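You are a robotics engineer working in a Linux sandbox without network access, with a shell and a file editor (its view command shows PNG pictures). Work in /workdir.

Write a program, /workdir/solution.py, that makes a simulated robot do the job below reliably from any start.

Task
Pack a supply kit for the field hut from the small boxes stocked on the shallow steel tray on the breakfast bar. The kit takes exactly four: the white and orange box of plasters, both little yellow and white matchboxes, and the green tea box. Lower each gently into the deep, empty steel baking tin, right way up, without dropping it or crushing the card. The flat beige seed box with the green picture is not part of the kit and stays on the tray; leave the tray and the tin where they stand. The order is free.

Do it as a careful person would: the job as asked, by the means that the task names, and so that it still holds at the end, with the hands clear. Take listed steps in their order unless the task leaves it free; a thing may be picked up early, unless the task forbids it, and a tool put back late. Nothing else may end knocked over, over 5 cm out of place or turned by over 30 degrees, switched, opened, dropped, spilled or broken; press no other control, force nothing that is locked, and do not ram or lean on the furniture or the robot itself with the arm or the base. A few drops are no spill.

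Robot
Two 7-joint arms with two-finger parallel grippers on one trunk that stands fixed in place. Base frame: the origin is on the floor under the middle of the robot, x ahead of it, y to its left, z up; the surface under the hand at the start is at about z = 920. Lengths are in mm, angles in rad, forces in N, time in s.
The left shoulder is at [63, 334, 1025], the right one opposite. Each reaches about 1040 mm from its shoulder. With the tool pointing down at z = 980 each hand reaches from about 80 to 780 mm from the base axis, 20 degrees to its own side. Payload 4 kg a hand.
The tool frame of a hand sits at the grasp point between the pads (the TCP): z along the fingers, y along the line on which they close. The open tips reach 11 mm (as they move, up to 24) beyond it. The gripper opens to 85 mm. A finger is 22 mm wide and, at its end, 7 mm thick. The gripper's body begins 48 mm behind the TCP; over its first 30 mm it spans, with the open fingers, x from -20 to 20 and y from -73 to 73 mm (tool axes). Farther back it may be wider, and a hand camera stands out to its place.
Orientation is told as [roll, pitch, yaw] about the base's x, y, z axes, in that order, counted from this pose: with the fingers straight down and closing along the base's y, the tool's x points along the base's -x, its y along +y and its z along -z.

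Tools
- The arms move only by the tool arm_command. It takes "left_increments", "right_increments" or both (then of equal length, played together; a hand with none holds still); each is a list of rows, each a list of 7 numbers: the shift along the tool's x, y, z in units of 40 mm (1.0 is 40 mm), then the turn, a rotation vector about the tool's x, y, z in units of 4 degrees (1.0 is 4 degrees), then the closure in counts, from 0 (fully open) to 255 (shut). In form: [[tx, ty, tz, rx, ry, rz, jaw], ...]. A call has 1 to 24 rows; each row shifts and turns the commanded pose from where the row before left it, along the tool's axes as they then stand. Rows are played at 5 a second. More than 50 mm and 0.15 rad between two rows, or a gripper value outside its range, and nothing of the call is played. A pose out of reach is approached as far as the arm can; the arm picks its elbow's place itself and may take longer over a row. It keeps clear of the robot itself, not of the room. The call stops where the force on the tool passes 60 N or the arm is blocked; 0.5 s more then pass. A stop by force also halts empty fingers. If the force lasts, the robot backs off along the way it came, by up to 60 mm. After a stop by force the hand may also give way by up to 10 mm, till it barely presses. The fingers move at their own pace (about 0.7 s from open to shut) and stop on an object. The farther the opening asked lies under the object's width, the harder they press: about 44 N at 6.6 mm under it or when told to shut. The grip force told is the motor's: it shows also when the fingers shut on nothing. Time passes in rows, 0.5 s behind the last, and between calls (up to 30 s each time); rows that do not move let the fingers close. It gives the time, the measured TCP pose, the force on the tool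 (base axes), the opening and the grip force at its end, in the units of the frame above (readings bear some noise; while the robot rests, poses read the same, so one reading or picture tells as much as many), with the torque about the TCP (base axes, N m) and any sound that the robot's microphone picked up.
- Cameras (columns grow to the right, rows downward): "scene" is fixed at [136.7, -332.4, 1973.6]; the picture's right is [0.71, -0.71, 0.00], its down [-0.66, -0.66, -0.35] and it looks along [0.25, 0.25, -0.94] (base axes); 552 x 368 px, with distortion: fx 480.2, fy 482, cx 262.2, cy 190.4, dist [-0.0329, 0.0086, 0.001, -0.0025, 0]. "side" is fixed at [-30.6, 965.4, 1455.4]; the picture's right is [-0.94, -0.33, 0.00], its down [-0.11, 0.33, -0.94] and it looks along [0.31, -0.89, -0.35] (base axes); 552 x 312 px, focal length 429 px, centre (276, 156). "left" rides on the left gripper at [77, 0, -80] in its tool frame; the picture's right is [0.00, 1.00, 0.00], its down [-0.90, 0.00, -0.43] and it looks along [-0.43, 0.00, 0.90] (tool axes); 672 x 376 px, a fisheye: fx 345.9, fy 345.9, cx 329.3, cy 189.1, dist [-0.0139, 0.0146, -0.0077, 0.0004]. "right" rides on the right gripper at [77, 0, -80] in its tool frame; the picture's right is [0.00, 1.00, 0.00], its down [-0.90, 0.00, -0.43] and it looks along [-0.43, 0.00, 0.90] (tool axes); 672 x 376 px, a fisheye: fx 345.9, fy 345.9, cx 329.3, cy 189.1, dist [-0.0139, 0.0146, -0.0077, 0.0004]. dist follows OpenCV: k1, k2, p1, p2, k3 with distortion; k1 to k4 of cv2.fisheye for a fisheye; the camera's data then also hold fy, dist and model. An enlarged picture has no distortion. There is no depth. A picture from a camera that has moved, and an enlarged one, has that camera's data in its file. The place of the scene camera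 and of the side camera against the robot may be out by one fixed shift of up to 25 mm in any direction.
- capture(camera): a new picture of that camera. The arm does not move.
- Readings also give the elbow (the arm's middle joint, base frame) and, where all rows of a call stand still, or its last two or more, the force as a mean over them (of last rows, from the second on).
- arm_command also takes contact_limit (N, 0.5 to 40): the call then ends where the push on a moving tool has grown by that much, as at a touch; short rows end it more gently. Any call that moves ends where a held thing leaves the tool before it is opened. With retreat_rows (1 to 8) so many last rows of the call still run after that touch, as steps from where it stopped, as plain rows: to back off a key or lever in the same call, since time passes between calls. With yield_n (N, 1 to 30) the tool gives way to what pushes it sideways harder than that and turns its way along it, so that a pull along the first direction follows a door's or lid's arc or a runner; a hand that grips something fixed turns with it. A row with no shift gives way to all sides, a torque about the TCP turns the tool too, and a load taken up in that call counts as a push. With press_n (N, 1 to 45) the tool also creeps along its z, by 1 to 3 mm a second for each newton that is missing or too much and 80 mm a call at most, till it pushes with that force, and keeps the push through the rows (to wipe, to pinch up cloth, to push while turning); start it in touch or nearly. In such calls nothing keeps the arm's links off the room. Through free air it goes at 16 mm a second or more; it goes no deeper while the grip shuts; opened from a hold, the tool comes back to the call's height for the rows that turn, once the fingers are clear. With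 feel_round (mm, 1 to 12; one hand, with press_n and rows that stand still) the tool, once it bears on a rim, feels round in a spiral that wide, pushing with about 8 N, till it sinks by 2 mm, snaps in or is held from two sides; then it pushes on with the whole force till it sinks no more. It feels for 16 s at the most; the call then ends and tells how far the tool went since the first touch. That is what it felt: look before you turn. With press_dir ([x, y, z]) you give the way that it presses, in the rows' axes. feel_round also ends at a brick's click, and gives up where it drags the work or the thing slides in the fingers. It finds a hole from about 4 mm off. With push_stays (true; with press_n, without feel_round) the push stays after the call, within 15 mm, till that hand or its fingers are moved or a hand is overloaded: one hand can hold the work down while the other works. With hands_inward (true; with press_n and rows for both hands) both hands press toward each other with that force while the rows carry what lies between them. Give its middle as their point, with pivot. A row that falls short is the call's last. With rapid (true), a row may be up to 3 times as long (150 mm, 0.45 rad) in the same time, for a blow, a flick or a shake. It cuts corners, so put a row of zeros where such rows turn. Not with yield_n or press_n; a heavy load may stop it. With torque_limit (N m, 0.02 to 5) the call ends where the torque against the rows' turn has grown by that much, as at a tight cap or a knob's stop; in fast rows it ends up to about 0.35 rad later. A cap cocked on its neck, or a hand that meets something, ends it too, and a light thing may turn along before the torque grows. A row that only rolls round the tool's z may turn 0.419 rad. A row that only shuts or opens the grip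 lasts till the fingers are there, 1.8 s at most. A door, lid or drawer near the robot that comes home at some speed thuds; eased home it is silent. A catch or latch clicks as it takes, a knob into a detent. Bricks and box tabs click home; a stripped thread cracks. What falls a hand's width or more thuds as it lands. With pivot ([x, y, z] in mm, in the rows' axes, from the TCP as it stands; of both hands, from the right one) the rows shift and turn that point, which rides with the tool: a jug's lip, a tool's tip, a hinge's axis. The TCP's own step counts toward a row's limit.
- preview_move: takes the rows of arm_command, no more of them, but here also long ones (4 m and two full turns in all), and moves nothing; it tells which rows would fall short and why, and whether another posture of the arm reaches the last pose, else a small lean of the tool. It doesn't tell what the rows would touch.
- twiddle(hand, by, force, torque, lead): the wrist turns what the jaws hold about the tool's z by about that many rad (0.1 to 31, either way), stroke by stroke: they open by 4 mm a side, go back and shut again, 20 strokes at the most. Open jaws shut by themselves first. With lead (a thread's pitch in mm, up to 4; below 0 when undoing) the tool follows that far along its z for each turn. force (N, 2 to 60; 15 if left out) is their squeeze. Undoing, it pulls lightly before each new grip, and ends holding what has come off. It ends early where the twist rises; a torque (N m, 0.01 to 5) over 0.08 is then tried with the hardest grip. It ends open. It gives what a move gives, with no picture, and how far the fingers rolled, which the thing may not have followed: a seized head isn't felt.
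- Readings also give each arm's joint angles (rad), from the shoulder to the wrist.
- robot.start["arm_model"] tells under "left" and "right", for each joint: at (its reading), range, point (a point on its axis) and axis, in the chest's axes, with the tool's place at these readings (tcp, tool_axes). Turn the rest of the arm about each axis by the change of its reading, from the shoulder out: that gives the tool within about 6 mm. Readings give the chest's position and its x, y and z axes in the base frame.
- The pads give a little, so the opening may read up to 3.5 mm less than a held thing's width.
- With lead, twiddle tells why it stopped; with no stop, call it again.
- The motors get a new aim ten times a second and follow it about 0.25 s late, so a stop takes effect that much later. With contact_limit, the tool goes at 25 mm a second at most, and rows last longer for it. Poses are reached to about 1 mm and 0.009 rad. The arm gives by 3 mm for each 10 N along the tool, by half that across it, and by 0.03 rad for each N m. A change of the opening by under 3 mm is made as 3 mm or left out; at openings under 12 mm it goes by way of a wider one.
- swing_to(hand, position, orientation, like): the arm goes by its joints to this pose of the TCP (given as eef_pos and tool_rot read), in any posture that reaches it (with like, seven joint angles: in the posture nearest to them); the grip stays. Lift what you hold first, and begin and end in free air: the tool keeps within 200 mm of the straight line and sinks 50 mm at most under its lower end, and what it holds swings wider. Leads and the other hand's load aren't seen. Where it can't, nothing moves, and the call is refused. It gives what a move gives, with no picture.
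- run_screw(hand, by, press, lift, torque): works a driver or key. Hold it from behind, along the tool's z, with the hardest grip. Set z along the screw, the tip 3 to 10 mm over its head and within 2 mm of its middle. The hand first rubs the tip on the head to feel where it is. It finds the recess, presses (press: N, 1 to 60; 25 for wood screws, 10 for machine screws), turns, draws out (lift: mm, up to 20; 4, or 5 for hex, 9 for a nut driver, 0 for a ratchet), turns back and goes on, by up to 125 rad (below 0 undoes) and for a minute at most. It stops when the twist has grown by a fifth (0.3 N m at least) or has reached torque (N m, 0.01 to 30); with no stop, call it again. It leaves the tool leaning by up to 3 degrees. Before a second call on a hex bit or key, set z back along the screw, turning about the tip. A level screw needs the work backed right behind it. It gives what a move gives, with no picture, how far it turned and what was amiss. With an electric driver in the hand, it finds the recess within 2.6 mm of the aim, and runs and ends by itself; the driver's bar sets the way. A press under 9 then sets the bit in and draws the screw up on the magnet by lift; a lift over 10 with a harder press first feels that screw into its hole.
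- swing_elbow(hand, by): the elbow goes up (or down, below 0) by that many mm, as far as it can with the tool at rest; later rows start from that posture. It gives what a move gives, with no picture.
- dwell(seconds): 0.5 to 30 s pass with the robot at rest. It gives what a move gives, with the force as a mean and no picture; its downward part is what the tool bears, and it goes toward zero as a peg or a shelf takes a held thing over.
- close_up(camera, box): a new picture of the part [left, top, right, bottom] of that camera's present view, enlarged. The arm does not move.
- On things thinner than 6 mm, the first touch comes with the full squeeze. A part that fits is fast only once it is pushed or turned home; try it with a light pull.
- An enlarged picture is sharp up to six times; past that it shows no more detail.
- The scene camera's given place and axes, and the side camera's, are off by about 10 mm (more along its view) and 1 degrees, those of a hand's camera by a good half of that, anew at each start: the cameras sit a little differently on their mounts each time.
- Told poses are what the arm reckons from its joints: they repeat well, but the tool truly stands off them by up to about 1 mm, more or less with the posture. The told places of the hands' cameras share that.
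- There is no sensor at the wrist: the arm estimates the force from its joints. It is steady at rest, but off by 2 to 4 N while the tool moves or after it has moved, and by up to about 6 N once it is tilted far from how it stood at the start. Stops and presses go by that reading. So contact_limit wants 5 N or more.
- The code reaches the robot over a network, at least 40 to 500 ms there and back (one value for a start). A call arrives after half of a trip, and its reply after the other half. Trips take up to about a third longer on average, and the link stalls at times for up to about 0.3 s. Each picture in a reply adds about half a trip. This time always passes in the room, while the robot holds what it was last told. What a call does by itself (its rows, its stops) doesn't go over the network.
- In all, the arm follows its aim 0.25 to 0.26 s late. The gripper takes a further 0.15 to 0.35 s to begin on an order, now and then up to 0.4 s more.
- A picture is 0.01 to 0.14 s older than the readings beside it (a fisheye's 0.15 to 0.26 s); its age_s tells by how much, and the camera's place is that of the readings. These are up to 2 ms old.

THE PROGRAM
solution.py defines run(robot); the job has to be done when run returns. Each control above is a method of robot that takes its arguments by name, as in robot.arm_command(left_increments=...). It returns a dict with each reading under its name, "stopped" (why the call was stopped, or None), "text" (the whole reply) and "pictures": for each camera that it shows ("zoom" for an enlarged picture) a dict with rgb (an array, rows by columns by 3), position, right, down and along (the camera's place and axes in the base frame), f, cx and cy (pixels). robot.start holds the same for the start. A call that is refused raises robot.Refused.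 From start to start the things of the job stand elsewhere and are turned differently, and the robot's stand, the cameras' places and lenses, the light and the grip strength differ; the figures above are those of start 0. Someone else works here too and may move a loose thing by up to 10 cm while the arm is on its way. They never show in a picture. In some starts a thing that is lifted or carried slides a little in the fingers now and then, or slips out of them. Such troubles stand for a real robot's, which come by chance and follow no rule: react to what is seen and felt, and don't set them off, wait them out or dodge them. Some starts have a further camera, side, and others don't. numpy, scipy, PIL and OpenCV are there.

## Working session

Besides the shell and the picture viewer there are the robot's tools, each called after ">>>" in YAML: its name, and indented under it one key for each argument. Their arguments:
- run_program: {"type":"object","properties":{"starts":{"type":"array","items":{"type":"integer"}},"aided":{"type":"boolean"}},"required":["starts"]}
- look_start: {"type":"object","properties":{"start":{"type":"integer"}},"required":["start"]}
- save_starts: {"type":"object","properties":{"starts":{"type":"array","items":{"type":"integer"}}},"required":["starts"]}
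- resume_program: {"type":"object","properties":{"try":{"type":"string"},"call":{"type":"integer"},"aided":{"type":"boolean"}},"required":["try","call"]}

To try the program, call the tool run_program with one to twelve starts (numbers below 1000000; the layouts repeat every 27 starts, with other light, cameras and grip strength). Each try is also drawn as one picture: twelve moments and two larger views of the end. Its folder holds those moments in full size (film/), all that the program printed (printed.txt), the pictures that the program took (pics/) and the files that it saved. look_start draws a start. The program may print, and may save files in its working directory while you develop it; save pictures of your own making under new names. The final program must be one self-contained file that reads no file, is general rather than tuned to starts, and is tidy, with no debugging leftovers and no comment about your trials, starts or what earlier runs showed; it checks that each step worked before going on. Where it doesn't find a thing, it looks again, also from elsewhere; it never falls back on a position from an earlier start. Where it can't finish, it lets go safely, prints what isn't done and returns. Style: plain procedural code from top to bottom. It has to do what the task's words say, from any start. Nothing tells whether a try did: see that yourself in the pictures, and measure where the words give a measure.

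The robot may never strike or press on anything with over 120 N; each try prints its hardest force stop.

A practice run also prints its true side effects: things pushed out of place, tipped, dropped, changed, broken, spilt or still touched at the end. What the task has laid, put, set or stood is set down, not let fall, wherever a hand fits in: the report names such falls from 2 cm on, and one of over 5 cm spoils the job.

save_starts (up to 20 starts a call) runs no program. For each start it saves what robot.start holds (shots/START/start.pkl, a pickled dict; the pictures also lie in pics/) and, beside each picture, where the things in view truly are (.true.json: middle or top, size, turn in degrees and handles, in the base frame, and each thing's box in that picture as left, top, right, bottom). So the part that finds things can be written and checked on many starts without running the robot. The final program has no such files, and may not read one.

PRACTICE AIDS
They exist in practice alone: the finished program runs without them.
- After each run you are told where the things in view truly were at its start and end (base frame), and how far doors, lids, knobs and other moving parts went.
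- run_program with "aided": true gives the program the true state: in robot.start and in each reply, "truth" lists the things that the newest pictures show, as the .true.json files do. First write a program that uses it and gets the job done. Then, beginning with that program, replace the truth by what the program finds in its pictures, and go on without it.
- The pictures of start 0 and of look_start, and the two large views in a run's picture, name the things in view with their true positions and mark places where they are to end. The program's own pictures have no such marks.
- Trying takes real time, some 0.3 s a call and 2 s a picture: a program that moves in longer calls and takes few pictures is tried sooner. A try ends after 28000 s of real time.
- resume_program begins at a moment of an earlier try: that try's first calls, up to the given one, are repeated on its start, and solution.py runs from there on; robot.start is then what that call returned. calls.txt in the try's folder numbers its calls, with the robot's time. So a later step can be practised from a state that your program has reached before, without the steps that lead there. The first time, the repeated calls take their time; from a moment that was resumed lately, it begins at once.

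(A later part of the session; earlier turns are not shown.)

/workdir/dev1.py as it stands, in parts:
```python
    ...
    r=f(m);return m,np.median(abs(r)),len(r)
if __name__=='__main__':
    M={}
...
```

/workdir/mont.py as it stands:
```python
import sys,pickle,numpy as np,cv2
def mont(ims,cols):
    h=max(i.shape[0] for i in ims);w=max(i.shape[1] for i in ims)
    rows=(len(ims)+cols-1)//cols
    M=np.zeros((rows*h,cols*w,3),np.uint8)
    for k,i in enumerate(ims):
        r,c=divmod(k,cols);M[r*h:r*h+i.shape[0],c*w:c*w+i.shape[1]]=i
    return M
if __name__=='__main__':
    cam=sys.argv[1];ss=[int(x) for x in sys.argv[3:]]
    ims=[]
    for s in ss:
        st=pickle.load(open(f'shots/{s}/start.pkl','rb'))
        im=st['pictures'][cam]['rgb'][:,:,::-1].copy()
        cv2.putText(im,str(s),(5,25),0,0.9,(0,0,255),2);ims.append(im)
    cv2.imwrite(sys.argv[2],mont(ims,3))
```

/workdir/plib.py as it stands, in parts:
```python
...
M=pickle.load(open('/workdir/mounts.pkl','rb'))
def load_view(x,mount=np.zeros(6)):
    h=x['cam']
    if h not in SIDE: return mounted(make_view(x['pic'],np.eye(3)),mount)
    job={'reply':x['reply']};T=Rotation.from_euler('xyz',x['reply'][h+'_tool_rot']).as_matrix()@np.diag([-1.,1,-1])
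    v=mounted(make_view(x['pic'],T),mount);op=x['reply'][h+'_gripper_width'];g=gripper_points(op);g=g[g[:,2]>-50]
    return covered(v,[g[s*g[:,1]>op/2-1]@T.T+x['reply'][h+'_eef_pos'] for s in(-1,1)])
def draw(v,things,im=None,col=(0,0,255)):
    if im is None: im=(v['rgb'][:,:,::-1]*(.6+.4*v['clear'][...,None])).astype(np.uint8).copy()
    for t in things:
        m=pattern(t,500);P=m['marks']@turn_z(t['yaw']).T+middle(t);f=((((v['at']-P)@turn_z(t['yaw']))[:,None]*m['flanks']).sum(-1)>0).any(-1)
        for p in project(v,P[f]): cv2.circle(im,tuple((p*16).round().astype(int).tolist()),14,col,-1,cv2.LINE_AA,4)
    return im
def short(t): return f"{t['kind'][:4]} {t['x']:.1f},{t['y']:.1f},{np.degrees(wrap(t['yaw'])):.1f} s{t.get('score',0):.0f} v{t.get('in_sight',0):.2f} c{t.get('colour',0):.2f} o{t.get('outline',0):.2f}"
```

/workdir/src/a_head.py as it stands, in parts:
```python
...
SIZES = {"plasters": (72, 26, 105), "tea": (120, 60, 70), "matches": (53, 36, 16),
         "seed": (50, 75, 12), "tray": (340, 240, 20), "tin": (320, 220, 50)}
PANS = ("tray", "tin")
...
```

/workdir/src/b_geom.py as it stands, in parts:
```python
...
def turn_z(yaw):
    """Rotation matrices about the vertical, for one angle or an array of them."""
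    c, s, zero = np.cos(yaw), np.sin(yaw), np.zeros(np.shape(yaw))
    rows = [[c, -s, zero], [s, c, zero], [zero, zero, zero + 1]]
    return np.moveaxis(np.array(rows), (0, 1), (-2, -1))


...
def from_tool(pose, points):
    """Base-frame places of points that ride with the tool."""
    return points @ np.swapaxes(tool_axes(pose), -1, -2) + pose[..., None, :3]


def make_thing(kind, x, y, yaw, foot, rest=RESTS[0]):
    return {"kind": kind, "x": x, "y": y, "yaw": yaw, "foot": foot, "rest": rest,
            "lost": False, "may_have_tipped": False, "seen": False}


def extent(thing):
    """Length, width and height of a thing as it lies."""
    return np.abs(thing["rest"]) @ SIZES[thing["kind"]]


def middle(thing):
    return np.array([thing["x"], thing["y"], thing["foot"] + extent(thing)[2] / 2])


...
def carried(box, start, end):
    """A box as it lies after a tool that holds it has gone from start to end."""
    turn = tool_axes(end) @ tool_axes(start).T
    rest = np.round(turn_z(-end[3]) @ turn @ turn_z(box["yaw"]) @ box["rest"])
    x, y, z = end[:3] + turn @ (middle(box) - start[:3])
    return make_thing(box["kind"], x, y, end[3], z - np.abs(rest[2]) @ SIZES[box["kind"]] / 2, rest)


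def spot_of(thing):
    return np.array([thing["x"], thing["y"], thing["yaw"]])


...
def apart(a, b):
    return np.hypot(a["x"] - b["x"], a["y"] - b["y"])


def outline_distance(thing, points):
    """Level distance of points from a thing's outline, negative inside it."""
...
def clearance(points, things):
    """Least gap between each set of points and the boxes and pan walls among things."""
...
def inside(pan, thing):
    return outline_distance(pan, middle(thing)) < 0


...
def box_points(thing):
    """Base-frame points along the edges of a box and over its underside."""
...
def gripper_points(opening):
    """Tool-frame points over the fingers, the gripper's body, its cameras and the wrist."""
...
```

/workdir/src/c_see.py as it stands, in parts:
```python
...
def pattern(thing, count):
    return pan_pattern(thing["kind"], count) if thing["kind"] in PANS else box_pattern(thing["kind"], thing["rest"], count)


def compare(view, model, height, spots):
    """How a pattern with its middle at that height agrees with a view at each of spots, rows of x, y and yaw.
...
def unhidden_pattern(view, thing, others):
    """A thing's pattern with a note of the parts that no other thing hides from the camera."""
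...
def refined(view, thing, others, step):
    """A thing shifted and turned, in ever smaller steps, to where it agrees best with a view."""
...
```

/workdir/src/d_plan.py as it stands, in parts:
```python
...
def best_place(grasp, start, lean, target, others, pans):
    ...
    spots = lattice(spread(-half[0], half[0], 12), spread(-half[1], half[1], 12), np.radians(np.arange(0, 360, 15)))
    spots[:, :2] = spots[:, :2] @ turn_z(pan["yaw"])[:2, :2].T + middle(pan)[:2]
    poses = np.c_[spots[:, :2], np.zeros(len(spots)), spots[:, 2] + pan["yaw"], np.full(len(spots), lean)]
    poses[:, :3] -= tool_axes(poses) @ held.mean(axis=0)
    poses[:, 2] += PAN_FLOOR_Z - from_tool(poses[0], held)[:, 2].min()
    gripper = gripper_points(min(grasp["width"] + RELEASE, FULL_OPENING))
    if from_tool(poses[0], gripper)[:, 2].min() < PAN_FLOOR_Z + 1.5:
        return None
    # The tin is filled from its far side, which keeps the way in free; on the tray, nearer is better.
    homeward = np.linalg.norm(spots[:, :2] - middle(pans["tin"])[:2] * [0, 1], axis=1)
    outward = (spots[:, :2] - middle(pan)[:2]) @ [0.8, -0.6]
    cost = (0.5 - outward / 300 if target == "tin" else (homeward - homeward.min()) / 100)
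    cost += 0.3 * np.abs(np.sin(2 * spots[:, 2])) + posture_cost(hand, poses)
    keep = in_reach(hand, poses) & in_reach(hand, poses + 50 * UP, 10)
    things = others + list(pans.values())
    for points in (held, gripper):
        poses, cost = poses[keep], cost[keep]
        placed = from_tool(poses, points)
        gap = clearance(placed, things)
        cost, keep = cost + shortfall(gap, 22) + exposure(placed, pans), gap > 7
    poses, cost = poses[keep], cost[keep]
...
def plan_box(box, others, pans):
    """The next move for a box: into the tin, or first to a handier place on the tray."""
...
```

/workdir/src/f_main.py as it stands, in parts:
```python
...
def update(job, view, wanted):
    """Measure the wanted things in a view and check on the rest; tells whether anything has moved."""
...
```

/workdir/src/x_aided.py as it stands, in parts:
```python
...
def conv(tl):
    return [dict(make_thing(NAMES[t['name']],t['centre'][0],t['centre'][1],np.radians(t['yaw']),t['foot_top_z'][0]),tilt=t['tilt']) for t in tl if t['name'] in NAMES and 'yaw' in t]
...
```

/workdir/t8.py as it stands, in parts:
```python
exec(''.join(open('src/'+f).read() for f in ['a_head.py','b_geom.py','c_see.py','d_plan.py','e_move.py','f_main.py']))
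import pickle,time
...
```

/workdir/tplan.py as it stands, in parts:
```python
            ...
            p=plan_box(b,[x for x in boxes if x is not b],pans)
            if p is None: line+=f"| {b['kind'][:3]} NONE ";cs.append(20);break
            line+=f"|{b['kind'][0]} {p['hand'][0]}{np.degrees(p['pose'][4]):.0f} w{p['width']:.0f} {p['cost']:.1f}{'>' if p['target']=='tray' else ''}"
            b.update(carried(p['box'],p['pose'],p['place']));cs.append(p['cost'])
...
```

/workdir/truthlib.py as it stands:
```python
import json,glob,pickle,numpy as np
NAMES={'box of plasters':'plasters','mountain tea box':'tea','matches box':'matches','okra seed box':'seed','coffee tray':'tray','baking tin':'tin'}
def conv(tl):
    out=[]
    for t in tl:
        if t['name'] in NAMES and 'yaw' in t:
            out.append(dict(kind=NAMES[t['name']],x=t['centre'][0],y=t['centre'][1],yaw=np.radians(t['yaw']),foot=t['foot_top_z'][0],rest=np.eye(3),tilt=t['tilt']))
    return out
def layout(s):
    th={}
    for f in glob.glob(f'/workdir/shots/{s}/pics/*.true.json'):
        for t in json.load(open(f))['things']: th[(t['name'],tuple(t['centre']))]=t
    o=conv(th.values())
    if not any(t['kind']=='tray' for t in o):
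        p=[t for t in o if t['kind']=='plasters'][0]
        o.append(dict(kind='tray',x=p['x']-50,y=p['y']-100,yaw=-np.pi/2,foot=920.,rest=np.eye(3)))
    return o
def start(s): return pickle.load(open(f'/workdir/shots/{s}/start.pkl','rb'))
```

```bash
cd /workdir && cat > tplan2.py <<'EOF'
import time,sys,os
os.environ['OMP_NUM_THREADS']='1'
exec(''.join(open('src/'+f).read() for f in ['a_head.py','b_geom.py','d_plan.py']))
from truthlib import *
from multiprocessing import Pool
L=[layout(s) for s in range(27)]
def scene(k):
    rng=np.random.default_rng(k)
    o=[dict(make_thing(t['kind'],t['x'],t['y'],t['yaw'],t['foot'])) for t in L[k%27]]
    pans={t['kind']:t for t in o if t['kind'] in PANS};boxes=[t for t in o if t['kind'] not in PANS]
    if k>=54:
        while True:
            u=[t for t in L[rng.integers(27)] if t['kind']=='tin'][0]
            pans['tin'].update(x=u['x']+rng.normal()*8,y=u['y']+rng.normal()*8,yaw=u['yaw']+rng.normal()*.3)
            if outline_distance(pans['tray'],box_points(pans['tin'])).min()>5 and apart(pans['tray'],pans['tin'])<560:break
    for t in o: t['x']+=rng.normal()*1.5;t['y']+=rng.normal()*1.5;t['yaw']+=rng.normal()*.01
    return rng,pans,boxes
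def one(k):
    rng,pans,boxes=scene(k);line=f'{k:3d} ';t0=time.time();cs=[];gaps=[];rel=0
    kit=sorted([b for b in boxes if b['kind']!='seed'],key=lambda b:(order.index(b['kind'][0]),apart(b,pans['tin'])))
    victim=kit[rng.integers(4)] if k%2 else None
    todo=list(kit);fails=0
    while todo and fails<len(todo):
        b=todo[0]
        if b is victim:
            victim=None
            for _ in range(100):
                a,d=rng.uniform(0,7),rng.uniform(30,100);c=dict(b,x=b['x']+d*np.cos(a),y=b['y']+d*np.sin(a),yaw=b['yaw']+rng.normal()*.05)
                if inside(pans['tray'],c) and clearance(box_points(c),[x for x in boxes if x is not b]+[pans['tray']])>5 and all(clearance(box_points(x),[c])>5 for x in boxes if x is not b): b.update(c);line+='*';break
        p=plan_box(b,[x for x in boxes if x is not b],pans)
        if p is None or rel>5: line+=f"| {b['kind'][:3]} NONE ";todo=todo[1:]+[b];fails+=1;continue
        fails=0
        line+=f"|{b['kind'][0]} {p['hand'][0]}{np.degrees(p['pose'][4]):.0f} w{p['width']:.0f} {p['cost']:.1f}{'>' if p['target']=='tray' else ''}"
        b.update(carried(p['box'],p['pose'],p['place']));cs.append(p['cost'])
        gaps.append(clearance(np.r_[box_points(b),from_tool(p['place'],gripper_points(min(85,p['width']+12)))],[x for x in boxes if x is not b]+list(pans.values())))
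        b['x']+=rng.normal()*2;b['y']+=rng.normal()*2
        if p['target']=='tin':todo.pop(0)
        else:rel+=1
    return line+' gap %.0f %.1fs'%(min(gaps or [0]),time.time()-t0),sum(cs),max(cs or [0]),len(todo),rel,min(gaps or [0])
if __name__=='__main__':
    order=sys.argv[1].split(',');T0=time.time()
    R=Pool(2).map(one,range(int(sys.argv[2]),int(sys.argv[3])),1)
    for r in R:
        if r[2]>4.5 or r[3] or 'NONE' in r[0]: print(r[0],'FAIL' if r[3] else '')
    A=np.array([r[1:] for r in R])
    print(order,'cost %.2f fails %d relays %d gap<12: %d gap<18: %d  %.0fs'%(A[:,0].mean(),(A[:,2]>0).sum(),A[:,3].sum(),(A[:,4]<12).sum(),(A[:,4]<18).sum(),time.time()-T0))
EOF
python3 tplan2.py m,t,p 0 108
python3 - <<'EOF'
import re
p='/workdir/src/d_plan.py';s=open(p).read()
old=s[s.index("    # The tin is filled from its far side"):s.index("    cost += 0.3 * np.abs(np.sin(2 * spots[:, 2]))")]
new='''    # The tin is filled from its far end, which leaves room and a free way in; on the tray, nearer is better.
    homeward = np.linalg.norm(spots[:, :2] - middle(pans["tin"])[:2] * [0, 1], axis=1)
    lengthwise = turn_z(pan["yaw"])[:2, 0]
    outward = (spots[:, :2] - middle(pan)[:2]) @ lengthwise * np.copysign(1, lengthwise @ [0.8, -0.6])
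    cost = 0.7 - outward / 150 if target == "tin" else (homeward - homeward.min()) / 100
'''
open(p,'w').write(s.replace(old,new))
EOF
python3 tplan2.py m,t,p 0 108
```

```text
 11 *|m l25 w53 5.7>|m r15 w53 1.0|m r35 w36 1.7|t r55 w60 5.2>|t r25 w60 2.1|p l35 w72 2.9 gap 17 4.5s 
 38 |m r15 w53 1.0|m r35 w36 1.9|t r55 w60 4.9>|t r25 w60 2.0|p l25 w72 3.0 gap 17 3.3s 
 65 *|m r25 w53 1.1|m l15 w36 1.6|t r55 w60 5.3>|t r25 w60 1.5|p l35 w72 2.8 gap 17 2.6s 
 67 |m r0 w53 1.1*|m l25 w36 6.5>|m l25 w36 1.4|t r0 w60 3.1|p r25 w26 0.9 gap 8 4.8s 
 92 |m r15 w53 1.1|m l15 w36 1.4|t l35 w60 5.7>|t r15 w60 1.5|p l25 w72 2.8 gap 15 2.5s 
 99 |m r0 w53 1.0*|m l25 w36 7.7>|m l15 w36 1.5|t r0 w60 3.4|p r15 w26 0.7 gap 8 4.6s 
['m', 't', 'p'] cost 6.08 fails 0 relays 8 gap<12: 9 gap<18: 88  104s
 11 *|m l25 w53 5.7>|m r15 w53 0.9|m r35 w36 1.8|t r55 w60 5.2>|t r25 w60 2.2|p l25 w72 3.2 gap 14 5.9s 
 38 |m r15 w53 0.9|m r35 w36 2.0|t r55 w60 4.9>|t r25 w60 2.1|p l25 w72 3.2 gap 14 4.4s 
 65 *|m r25 w53 1.0|m r35 w36 1.6|t r55 w60 5.3>|t r25 w60 2.1|p l15 w72 3.1 gap 17 6.5s 
 67 |m r0 w53 0.8*|m l25 w36 6.5>|m l35 w36 1.7|t r0 w60 2.0|p r25 w26 1.0 gap 15 5.3s 
 92 |m r15 w53 1.0|m r35 w36 1.9|t l35 w60 5.7>|t r15 w60 2.0|p r55 w72 3.7 gap 9 6.9s 
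 99 |m r0 w53 1.0*|m l25 w36 7.7>|m l25 w36 1.8|t r0 w60 2.6|p r15 w26 0.6 gap 11 7.3s 
['m', 't', 'p'] cost 6.27 fails 0 relays 8 gap<12: 10 gap<18: 91  158s
```

```bash
cd /workdir && python3 tplan2.py t,m,p 0 216 | cut -c1-150; 
```

```text
 38 |t r35 w60 4.6|m r15 w53 1.5|m r35 w36 2.7|p l25 w72 3.1 gap 15 5.4s 
 49 |t l25 w60 2.0|m l15 w53 1.8*|m l15 w53 4.5>|m r15 w53 1.4|p l25 w26 2.0 gap 15 5.4s 
 79 |t l25 w60 1.7*|m l25 w53 7.3>|m r15 w53 1.4|m r35 w36 2.4|p l35 w26 2.1 gap 15 4.5s 
 92 |t l35 w60 6.2>|t l35 w60 1.8|m r15 w53 1.7|m l15 w36 1.9|p l25 w72 3.3 gap 14 5.9s 
119 |t r55 w60 5.7>|t r45 w60 2.4|m r15 w53 1.8|m r35 w36 3.5*|p l45 w26 2.2 gap 12 5.2s 
146 |t l35 w60 6.5>|t l35 w60 1.6|m r15 w53 1.5|m l15 w36 2.0|p l25 w72 3.0 gap 8 5.5s 
173 |t l35 w60 6.0>|t l35 w60 1.6|m r15 w53 1.5*|m l25 w53 2.1|p l15 w72 2.7 gap 16 4.6s 
187 |t l25 w60 2.1*|m r25 w53 5.8>|m r15 w53 0.9|m l25 w36 2.7|p l35 w26 2.5 gap 16 5.4s 
193 |t r25 w60 1.4|m r15 w53 1.5*|m l35 w36 7.6>|m r15 w36 2.0|p l25 w26 1.9 gap 18 10.4s 
200 |t l35 w60 6.2>|t l35 w60 1.6|m r15 w53 1.5|m l0 w36 1.7|p l25 w72 2.9 gap 19 4.8s 
['t', 'm', 'p'] cost 7.00 fails 0 relays 11 gap<12: 18 gap<18: 153  503s
```

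```bash
cd /workdir && python3 tplan2.py m,t,p 108 216 | cut -c1-150; 
```

```text
119 |m r15 w53 0.9|m r35 w36 2.0|t r55 w60 5.2>|t r25 w60 2.5*|p l25 w72 2.9 gap 13 4.8s 
133 |m l25 w36 1.7*|m l35 w36 8.2>|m l35 w36 1.7|t l25 w60 2.9|p l35 w26 1.9 gap 16 6.1s 
146 |m r15 w53 0.9|m l15 w36 1.5|t r35 w60 5.9>|t r25 w60 2.1|p l25 w72 2.4 gap 13 4.2s 
151 |m r15 w53 1.0*|m l25 w36 6.5>|m r15 w36 1.2|t l15 w60 2.0|p l35 w26 1.4 gap 17 5.2s 
200 |m l15 w36 0.9|m l15 w36 1.4|t l35 w60 5.6>|t l15 w60 2.0|p l35 w72 2.4 gap 18 5.6s 
['m', 't', 'p'] cost 6.41 fails 0 relays 5 gap<12: 9 gap<18: 87  152s
```

```bash
cd /workdir && ls runs | tr '\n' ' ' && cat > t9.py <<'EOF'
from plib import *
V=pickle.load(open('runs/008_start0/views.pkl','rb'));V2=pickle.load(open('runs/008_start30/views.pkl','rb'))
ims=[]
for VV,s,ns,mt in ((V,0,(5,20),None),(V2,30,(19,47,66,72),None)):
    for x in VV:
        if x['n'] in ns:
            mo=M[(s,x['cam'])] if (s,x['cam']) in M else None
            if mo is None: print(list(M)[:5]);raise SystemExit
            v=load_view(x,mo);T=[t for t in layout(s) if t['kind'] in PANS]
            T=[make_thing(t['kind'],t['x'],t['y'],t['yaw'],920) for t in T]
            ims.append(draw(v,T))
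            for t in T:
                f=refined(v,t,[],2);print(s,x['n'],short(t),'->',short(f))
cv2.imwrite('v/pan1.png',np.vstack([np.hstack(ims[i:i+2]) for i in (0,2,4)]))
EOF
OMP_NUM_THREADS=1 python3 t9.py
```

```text
003_start0 004_start0 004_start1 004_start11 005_start0 005_start1 006_start11 006_start12 006_start16 006_start2 006_start20 006_start22 006_start3 006_start6 006_start7 006_start9 007_start27 007_start30 007_start31 007_start34 007_start35 007_start38 007_start40 007_start41 007_start44 007_start48 007_start49 007_start52 008_start0 008_start30 [('runs/005_start0', 'right'), ('runs/005_start1', 'left'), ('runs/005_start1', 'right'), ('runs/006_start11', 'right'), ('runs/006_start12', 'right')]
```

```bash
cd /workdir && python3 - <<'EOF'
import pickle,numpy as np
M=pickle.load(open('mounts.pkl','rb'))
for k,v in M.items(): print(k,np.round(v[:3],1),np.round(np.degrees(v[3:]),2))
EOF
cat t5.py | head -40; for r in runs/007_start30 runs/006_start2; do python3 -c "
import pickle;V=pickle.load(open('$r/views.pkl','rb'));print([(v['n'],v['cam'],round(v['reply'][v['cam']+'_eef_pos'][2]) if v['cam'] in('left','right') else 0,round(v['reply'][v['cam']+'_grasp_force']) if v['cam'] in('left','right') else 0) for v in V])"; done
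```

```text
('runs/005_start0', 'right') [ 5.8 -2.5 -4.1] [-0.85 -0.47 -0.63]
('runs/005_start1', 'left') [ 1.7 -2.7 -0.5] [-0.13  0.21 -1.31]
('runs/005_start1', 'right') [-4.2 -2.9 -1.2] [-0.22 -0.52 -0.8 ]
('runs/006_start11', 'right') [-4.1 -0.9  6.8] [ 0.1  -0.21  0.53]
('runs/006_start12', 'right') [ 0.8 -2.9  1.6] [-0.39  0.12 -0.48]
('runs/006_start2', 'left') [-1.3 19.   7.2] [3.57 0.37 1.77]
('runs/006_start2', 'right') [0.8 4.3 7.1] [-0.22  0.09  0.02]
('runs/006_start20', 'right') [ 5.2  6.4 -1. ] [ 0.35  0.34 -0.12]
('runs/006_start6', 'left') [-2.3  1.5  3.9] [-0.25 -0.52 -0.06]
('runs/006_start6', 'right') [5.4 3.8 2.1] [ 0.48 -0.29  0.34]
('runs/006_start9', 'right') [ 2.1 -3.4 -2. ] [-0.03 -0.62  0.34]
('runs/007_start27', 'right') [-4.5 -2.6  4.8] [ 0.13  0.29 -0.05]
('runs/007_start30', 'right') [ 14.1   2.  -10.6] [ 0.71 -0.26 -0.7 ]
('runs/007_start31', 'right') [-8.3  0.2 11.1] [ 0.65 -0.35 -0.14]
('runs/007_start34', 'right') [ 4.5 -4.4 -1.6] [-0.39 -1.07  0.08]
('runs/007_start35', 'right') [ 0.6 -5.4 10.3] [ 0.05 -0.52  0.05]
('runs/007_start38', 'right') [7.  2.  3.1] [-0.58 -0.25 -0.68]
('runs/007_start40', 'right') [-6.3  2.3  5.8] [ 0.6  -0.72  0.19]
('runs/007_start41', 'right') [ 7.4  3.2 -8.6] [-0.11  0.12 -0.55]
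('runs/007_start44', 'right') [-0.3 -0.3 -2.4] [-0.59 -0.2  -0.19]
('runs/007_start49', 'left') [1.2 5.1 1.3] [ 0.02 -0.49 -0.87]
('runs/007_start49', 'right') [-1.3 -2.1  3.4] [ 0.36 -0.42  0.44]
('runs/007_start52', 'left') [-1.7  1.6 -3.5] [ 0.01 -0.13 -0.66]
('runs/007_start52', 'right') [-3.8 -3.2  7.4] [-0.26 -0.35 -0.04]
from plib import *
ims=[]
for d,n in [('runs/007_start27',64),('runs/007_start40',28),('runs/007_start44',27),('runs/007_start38',29),('runs/007_start41',29),('runs/007_start52',39)]:
    x=[x for x in pickle.load(open(d+'/views.pkl','rb')) if x['n']==n][0];v=load_view(x,M[d,x['cam']])
    t=[t for t in conv(x['truth']) if t['kind']=='plasters'][0]
    layer=(v['clear']*v['colours'][...,0]).astype(np.float32);step=9;places=around(t,190,step,[0])*[1,1,0]
    w=sample(layer,project(v,places[:,None]+lattice([-18,0,18],[-18,0,18],924+105*np.array([.2,.6,1])))).sum(1)
    k=np.argmin(np.hypot(*(places-spot_of(t))[:,:2].T));print(d,n,'rank',(w>w[k]).sum(),w[k],w.max())
    sp=(places[np.argsort(-w)[:200]][:,None]+lattice([0],[0],np.radians(np.arange(0,360,15)))).reshape(-1,3)
    r=np.array(compare(v,pattern(t,120),middle(t)[2],sp));o=np.argsort(-(r[0]-1e4*(r[2]<.25)-1e5*(r[1]<.35)))[:3]
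    print(np.c_[sp[o]-spot_of(t),r[:,o].T]);print('  true',np.array(compare(v,pattern(t,120),middle(t)[2],spot_of(t)+np.array([[0,0,0],[4,0,0],[0,4,0],[0,0,.1]]))).T.ravel())
    ims.append(np.vstack([v['rgb'][:,:,::-1],(v['colours'][...,[1,3,0]]*255).astype(np.uint8)]))
cv2.imwrite('v/a.png',cv2.resize(mont(ims,3),None,fx=.7,fy=.7,interpolation=cv2.INTER_AREA))
[(3, 'scene', 0, 0), (5, 'right', 1187, 0), (8, 'right', 1172, 0), (10, 'right', 1076, 0), (12, 'right', 984, 0), (14, 'right', 948, 0), (18, 'right', 1016, 15), (19, 'scene', 0, 0), (25, 'right', 1074, 0), (27, 'right', 1073, 0), (29, 'right', 986, 0), (31, 'right', 952, 0), (35, 'right', 1024, 16), (36, 'scene', 0, 0), (42, 'right', 1072, 0), (45, 'right', 1126, 0), (47, 'right', 1039, 0), (49, 'right', 978, 0), (54, 'right', 1049, 12), (55, 'scene', 0, 0), (61, 'right', 1126, 0), (65, 'left', 1161, 0), (67, 'left', 1074, 0), (69, 'left', 1019, 0), (73, 'left', 1090, 16), (74, 'scene', 0, 0), (80, 'left', 1161, 0), (85, 'right', 1187, 0), (87, 'scene', 0, 0)]
[(3, 'scene', 0, 0), (5, 'right', 1186, 0), (7, 'right', 1155, 0), (12, 'left', 1138, 0), (14, 'left', 1074, 0), (16, 'left', 1017, 0), (22, 'left', 1116, 14), (23, 'scene', 0, 0), (29, 'left', 1137, 0), (31, 'left', 1132, 0), (33, 'left', 1039, 0), (35, 'left', 978, 0), (40, 'left', 1050, 12), (41, 'scene', 0, 0), (47, 'left', 1076, 0), (49, 'left', 1072, 0), (51, 'left', 985, 0), (53, 'left', 952, 0), (58, 'left', 1074, 16), (59, 'scene', 0, 0), (65, 'left', 1072, 0), (67, 'left', 1071, 0), (69, 'left', 985, 0), (71, 'left', 952, 0), (76, 'left', 1049, 16), (77, 'scene', 0, 0), (83, 'left', 1072, 0), (88, 'right', 1187, 0), (91, 'scene', 0, 0)]
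```

```bash
cd /workdir && cat > t9.py <<'EOF'
from plib import *
V=pickle.load(open('runs/008_start0/views.pkl','rb'));V2=pickle.load(open('runs/008_start30/views.pkl','rb'))
ML={0:np.r_[2.8,3.4,-1.3,np.radians([-.46,.08,.15])]}
ims=[]
for VV,s,ns in ((V,0,(5,20)),(V2,30,(19,47,29,72))):
    for x in VV:
        if x['n'] in ns:
            mo=M.get(({0:'runs/005_start0',30:'runs/007_start30'}[s],x['cam']),ML.get(s,np.zeros(6)))
            v=load_view(x,mo);T=[t for t in layout(s) if t['kind'] in PANS]
            T=[make_thing(t['kind'],t['x'],t['y'],t['yaw'],920) for t in T]
            ims.append(draw(v,T))
            for t in T:
                f=refined(v,t,[],2);print(s,x['n'],short(t),'->',short(f))
cv2.imwrite('v/pan1.png',np.vstack([np.hstack(ims[i:i+2]) for i in (0,2,4)]))
EOF
OMP_NUM_THREADS=1 python3 t9.py
```

```text
0 5 tin 416.0,-379.0,-108.0 s0 v0.00 c0.00 o0.00 -> tin 412.2,-373.8,-107.4 s1806 v0.22 c0.69 o0.64
0 5 tray 386.0,80.0,-90.0 s0 v0.00 c0.00 o0.00 -> tray 391.0,83.5,-89.7 s6082 v0.87 c0.58 o0.52
0 20 tin 416.0,-379.0,-108.0 s0 v0.00 c0.00 o0.00 -> tin 418.0,-378.0,-107.0 s1914 v0.21 c0.90 o0.69
0 20 tray 386.0,80.0,-90.0 s0 v0.00 c0.00 o0.00 -> tray 389.0,82.2,-89.8 s6433 v0.89 c0.59 o0.54
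30 19 tin 438.0,-294.0,120.0 s0 v0.00 c0.00 o0.00 -> tin 441.5,-293.8,121.2 s1232 v0.15 c0.85 o0.65
30 19 tray 592.0,84.0,-90.0 s0 v0.00 c0.00 o0.00 -> tray 589.5,86.8,-89.7 s9989 v0.95 c0.90 o0.59
30 29 tin 438.0,-294.0,120.0 s0 v0.00 c0.00 o0.00 -> tin 437.8,-294.0,119.9 s8560 v0.94 c0.78 o0.77
30 29 tray 592.0,84.0,-90.0 s0 v0.00 c0.00 o0.00 -> tray 591.2,82.8,-90.6 s3871 v0.44 c1.00 o0.78
30 47 tin 438.0,-294.0,120.0 s0 v0.00 c0.00 o0.00 -> tin 438.0,-294.0,120.0 s0 v0.00 c0.00 o0.00
30 47 tray 592.0,84.0,-90.0 s0 v0.00 c0.00 o0.00 -> tray 595.2,84.2,-89.9 s5467 v0.59 c0.96 o0.61
30 72 tin 438.0,-294.0,120.0 s0 v0.00 c0.00 o0.00 -> tin 434.0,-296.0,120.7 s2731 v0.37 c0.73 o0.78
30 72 tray 592.0,84.0,-90.0 s0 v0.00 c0.00 o0.00 -> tray 596.5,73.8,-90.0 s1007 v0.14 c0.98 o0.84
```

View /workdir/v/pan1.png

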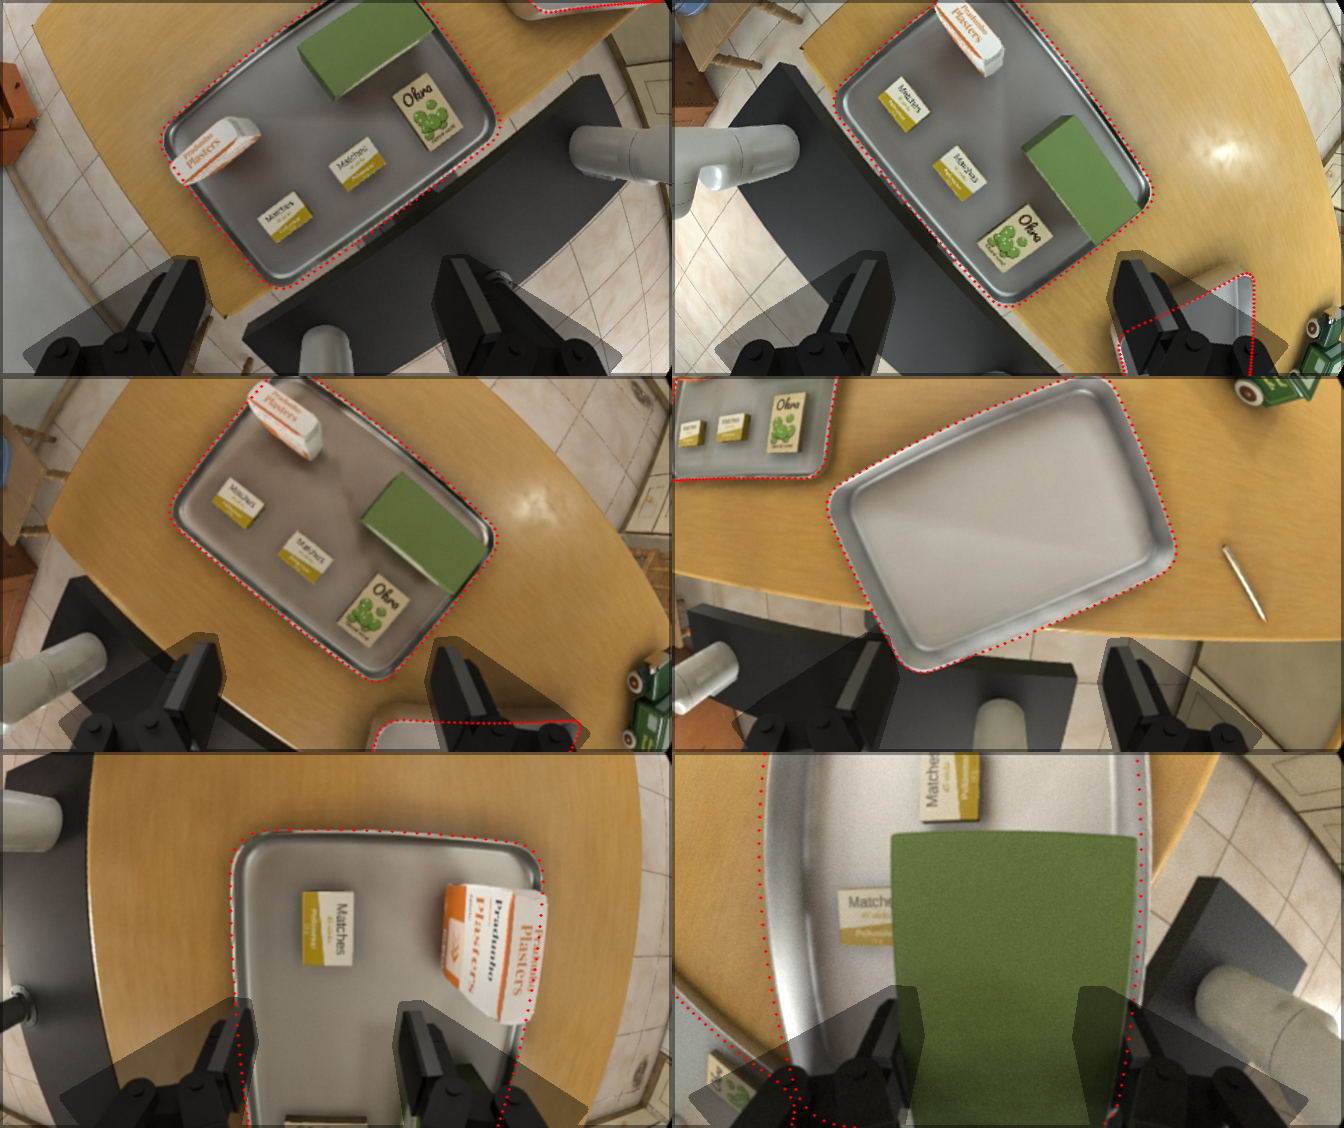

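```bash
cd /workdir && cat > t10.py <<'EOF'
from plib import *
import re
D=[]
for (d,h),mo in M.items():
    if (d,h)==('runs/006_start2','left'):continue
    s=int(re.search(r'start(\d+)',d).group(1));T={t['kind']:make_thing(t['kind'],t['x'],t['y'],t['yaw'],920) for t in layout(s%27) if t['kind'] in PANS}
    for x in pickle.load(open(d+'/views.pkl','rb')):
        if x['cam']==h and x['reply'][h+'_grasp_force']<2 and x['reply'][h+'_eef_pos'][2]>1060: D.append((load_view(x,mo),T,conv(x['truth'])))
print(len(D))
for kind in PANS:
    S0=SIZES[kind];out=[]
    use=[(v,T[kind]) for v,T,_ in D if compare(v,pattern(T[kind],500),middle(T[kind])[2],spot_of(T[kind])[None])[1][0]>.45]
    for ds in (2,0,-2,-4,-6,-8,-10):
        row=[]
        for dh in (2,0,-2,-4,-6):
            SIZES[kind]=(S0[0]+ds,S0[1]+ds,S0[2]+dh);m=pattern(use[0][1],500)
            row.append(np.mean([compare(v,m,middle(t)[2],spot_of(t)[None])[0][0] for v,t in use]))
        print(kind,len(use),ds,np.round(row))
    SIZES[kind]=S0
EOF
OMP_NUM_THREADS=1 python3 t10.py
```

```text
185
tray 122 2 [5003. 5412. 5529. 5465. 5407.]
tray 122 0 [5322. 5471. 5447. 5476. 5424.]
tray 122 -2 [5345. 5271. 5455. 5596. 5366.]
tray 122 -4 [5251. 5397. 5585. 5450. 4950.]
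tray 122 -6 [5344. 5596. 5352. 4791. 4237.]
tray 122 -8 [5284. 5210. 4638. 3956. 3612.]
tray 122 -10 [4787. 4351. 3828. 3450. 3269.]
tin 96 2 [5448. 6134. 6483. 6374. 6161.]
tin 96 0 [6104. 6515. 6332. 6112. 5958.]
tin 96 -2 [6406. 6244. 5992. 5976. 5764.]
tin 96 -4 [6124. 5890. 6021. 5854. 5313.]
tin 96 -6 [5878. 6015. 5926. 5284. 4467.]
tin 96 -8 [5940. 5859. 5188. 4289. 3578.]
tin 96 -10 [5684. 5045. 4093. 3377. 3039.]
```

```bash
cd /workdir && cat > t11.py <<'EOF'
from plib import *
import re
MM=dict(M);MM['runs/008_start30','right']=M['runs/007_start30','right'];MM['runs/008_start0','right']=M['runs/005_start0','right']
m=[l for l in open('runs/008_start30/log.txt') if l.startswith('MOUNT')][1];a=[float(z) for z in re.findall(r'-?\d+\.\d*',m)];print(m,a)
MM['runs/008_start30','left']=np.r_[a[:3],np.radians(a[3:])]
ims=[];rng=np.random.default_rng(0)
for (d,h),mo in MM.items():
    if (d,h)==('runs/006_start2','left'):continue
    for x in pickle.load(open(d+'/views.pkl','rb')):
        if x['cam']!=h or x['reply'][h+'_grasp_force']>2: continue
        p=np.array(x['reply'][h+'_eef_pos']);T=[make_thing(t['kind'],t['x'],t['y'],t['yaw'],t['foot']) for t in conv(x['truth'])]
        for t in T:
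            if t['kind'] in('tea','plasters','matches') and np.hypot(*(p-middle(t))[:2])<40 and p[2]<t['foot']+extent(t)[2]+18:
                v=load_view(x,mo);O=[u for u in T if u is not t];f=refined(v,t,O,2)
                r0=np.ravel(compare(v,unhidden_pattern(v,t,O),middle(t)[2],spot_of(t)[None]))
                yaw=np.arctan2(v['tool'][1,0],v['tool'][0,0]);sh=[np.ravel(compare(v,pattern(t,500),middle(t)[2],spot_of(t)[None]+[dd*np.cos(yaw),dd*np.sin(yaw),0]))[2] for dd in(-30,30)]
                print(d[5:],x['n'],t['kind'][:3],'at truth',r0.round(2),'| fit err %.1f c%.2f o%.2f v%.2f'%(apart(f,t),f['colour'],f['outline'],f['in_sight']),'| colour if off',np.round(sh,2))
                if d=='runs/008_start30' and t['kind']=='tea' or d=='runs/008_start0' and t['kind']=='plasters' : ims.append(draw(v,[f],draw(v,[t]),(255,0,0)))
cv2.imwrite('v/a.png',mont(ims[:4]+ims[-2:],2))
EOF
OMP_NUM_THREADS=1 python3 t11.py | sort -k3,3 -s | cut -c1-150 | awk '$3!="mat" || NR%3==0'
```

```text
MOUNT 18 (array([-3.8 , -3.11,  0.98]), array([ 0.27, -0.63, -0.5 ]))
 [-3.8, -3.11, 0.98, 0.27, -0.63, -0.5]
005_start0 48 mat at truth [719.91   1.     0.98   0.72] | fit err 0.2 c0.98 o0.72 v1.00 | colour if off [0.46 0.43]
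005_start1 52 mat at truth [774.36   1.     0.92   0.76] | fit err 0.2 c0.92 o0.78 v1.00 | colour if off [0.36 0.25]
006_start20 50 mat at truth [472.03   1.     0.9    0.56] | fit err 0.9 c0.94 o0.67 v1.00 | colour if off [0.43 0.41]
006_start6 56 mat at truth [546.94   1.     0.95   0.69] | fit err 0.0 c0.95 o0.70 v1.00 | colour if off [0.61 0.42]
007_start27 13 mat at truth [649.54   1.     0.86   0.62] | fit err 0.2 c0.86 o0.63 v1.00 | colour if off [0.26 0.38]
007_start30 31 mat at truth [629.76   1.     0.9    0.71] | fit err 0.4 c0.90 o0.74 v1.00 | colour if off [0.45 0.42]
007_start34 15 mat at truth [783.     1.     0.91   0.75] | fit err 0.2 c0.92 o0.78 v1.00 | colour if off [0.38 0.28]
007_start38 15 mat at truth [829.14   1.     0.93   0.76] | fit err 0.2 c0.94 o0.78 v1.00 | colour if off [0.66 0.32]
007_start40 32 mat at truth [399.05   1.     0.89   0.48] | fit err 1.2 c0.93 o0.71 v1.00 | colour if off [0.47 0.41]
007_start44 13 mat at truth [795.36   1.     0.93   0.67] | fit err 0.4 c0.94 o0.67 v1.00 | colour if off [0.3  0.37]
007_start49 35 mat at truth [660.9    1.     0.97   0.61] | fit err 0.6 c0.97 o0.69 v1.00 | colour if off [0.46 0.41]
008_start30 35 mat at truth [700.59   1.     0.9    0.61] | fit err 0.8 c0.91 o0.66 v1.00 | colour if off [0.25 0.36]
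008_start0 60 mat at truth [173.34   1.     0.78   0.26] | fit err 1.8 c0.89 o0.72 v1.00 | colour if off [0.29 0.42]
005_start0 10 pla at truth [8.39 0.93 0.54 0.43] | fit err 3.0 c0.74 o0.47 v0.91 | colour if off [0.25 0.1 ]
005_start1 10 pla at truth [35.08  0.95  0.4   0.56] | fit err 2.3 c0.84 o0.63 v0.92 | colour if off [0.19 0.11]
006_start12 14 pla at truth [-179.15    0.86    0.49    0.32] | fit err 1.2 c0.62 o0.64 v0.89 | colour if off [0.76 0.44]
006_start20 13 pla at truth [126.71   0.85   0.54   0.69] | fit err 3.0 c0.82 o0.67 v0.80 | colour if off [0.3  0.11]
006_start6 15 pla at truth [98.38  0.82  0.54  0.65] | fit err 0.8 c0.78 o0.62 v0.85 | colour if off [0.37 0.11]
006_start9 13 pla at truth [97.58  0.9   0.56  0.61] | fit err 1.0 c0.77 o0.63 v0.87 | colour if off [0.25 0.11]
007_start27 68 pla at truth [45.69  0.95  0.61  0.4 ] | fit err 3.8 c0.95 o0.46 v0.92 | colour if off [0.33 0.14]
007_start35 69 pla at truth [70.09  0.74  0.6   0.58] | fit err 3.0 c0.89 o0.64 v0.73 | colour if off [0.39 0.12]
007_start40 68 pla at truth [56.09  0.88  0.59  0.55] | fit err 4.0 c0.80 o0.61 v0.83 | colour if off [0.25 0.25]
007_start41 71 pla at truth [87.07  0.92  0.57  0.61] | fit err 0.7 c0.81 o0.56 v0.90 | colour if off [0.21 0.15]
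007_start49 70 pla at truth [125.3    0.89   0.66   0.6 ] | fit err 0.8 c0.68 o0.59 v0.87 | colour if off [0.64 0.1 ]
007_start52 79 pla at truth [3.89 0.94 0.64 0.42] | fit err 2.2 c0.85 o0.53 v0.92 | colour if off [0.4 0.2]
008_start0 77 pla at truth [113.89   0.99   0.64   0.45] | fit err 1.5 c0.72 o0.50 v1.00 | colour if off [0.27 0.16]
008_start30 132 pla at truth [61.72  0.96  0.67  0.34] | fit err 2.2 c0.88 o0.59 v0.98 | colour if off [0.16 0.07]
005_start0 29 tea at truth [1938.2     0.82    0.9     0.58] | fit err 0.7 c0.91 o0.64 v0.81 | colour if off [0.94 0.72]
005_start1 30 tea at truth [1858.2     0.71    0.95    0.31] | fit err 1.2 c0.97 o0.75 v0.71 | colour if off [0.96 0.72]
006_start12 34 tea at truth [1766.      0.69    0.87    0.61] | fit err 1.0 c0.88 o0.72 v0.67 | colour if off [0.86 0.66]
006_start20 32 tea at truth [1841.39    0.78    0.9     0.54] | fit err 0.6 c0.91 o0.54 v0.78 | colour if off [0.95 0.69]
006_start6 33 tea at truth [2208.52    0.68    0.97    0.58] | fit err 0.4 c0.97 o0.67 v0.68 | colour if off [0.96 0.73]
006_start9 31 tea at truth [1343.62    0.8     0.84    0.39] | fit err 5.5 c0.89 o0.43 v0.78 | colour if off [0.9  0.68]
007_start27 49 tea at truth [1534.06    0.75    0.88    0.52] | fit err 0.5 c0.89 o0.56 v0.75 | colour if off [0.93 0.74]
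007_start30 49 tea at truth [1838.73    0.72    0.9     0.59] | fit err 2.0 c0.91 o0.54 v0.72 | colour if off [0.91 0.65]
007_start31 47 tea at truth [2098.1     0.68    0.93    0.74] | fit err 0.2 c0.93 o0.79 v0.68 | colour if off [0.94 0.75]
007_start34 55 tea at truth [2348.66    0.73    0.93    0.81] | fit err 0.0 c0.93 o0.81 v0.73 | colour if off [0.94 0.68]
007_start35 49 tea at truth [1724.3     0.71    0.91    0.74] | fit err 0.0 c0.91 o0.74 v0.71 | colour if off [0.94 0.72]
007_start38 50 tea at truth [2542.05    0.81    0.94    0.64] | fit err 0.6 c0.93 o0.77 v0.81 | colour if off [0.93 0.76]
007_start38 67 tea at truth [2146.14    0.66    0.96    0.59] | fit err 0.8 c0.97 o0.69 v0.66 | colour if off [0.96 0.69]
007_start40 51 tea at truth [1145.7     0.79    0.83    0.36] | fit err 7.2 c0.89 o0.35 v0.77 | colour if off [0.91 0.76]
007_start41 52 tea at truth [2088.88    0.82    0.9     0.67] | fit err 0.2 c0.90 o0.68 v0.82 | colour if off [0.95 0.72]
007_start44 48 tea at truth [1762.48    0.75    0.9     0.39] | fit err 0.8 c0.91 o0.77 v0.75 | colour if off [0.93 0.69]
007_start49 52 tea at truth [1262.6     0.7     0.82    0.41] | fit err 0.9 c0.84 o0.64 v0.69 | colour if off [0.85 0.62]
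007_start52 62 tea at truth [1521.4     0.74    0.86    0.35] | fit err 4.5 c0.93 o0.61 v0.72 | colour if off [0.88 0.68]
008_start30 155 tea at truth [710.81   0.72   0.75   0.4 ] | fit err 1.0 c0.76 o0.63 v0.72 | colour if off [0.72 0.52]
008_start30 68 tea at truth [1746.77    0.74    0.93    0.28] | fit err 1.1 c0.94 o0.72 v0.74 | colour if off [0.94 0.75]
008_start30 97 tea at truth [132.12   0.8    0.7    0.15] | fit err 4.6 c0.75 o0.45 v0.77 | colour if off [0.73 0.58]
008_start30 109 tea at truth [104.29   0.79   0.69   0.17] | fit err 7.1 c0.74 o0.40 v0.77 | colour if off [0.72 0.59]
008_start30 120 tea at truth [124.4    0.79   0.69   0.17] | fit err 6.8 c0.74 o0.41 v0.77 | colour if off [0.72 0.58]
```

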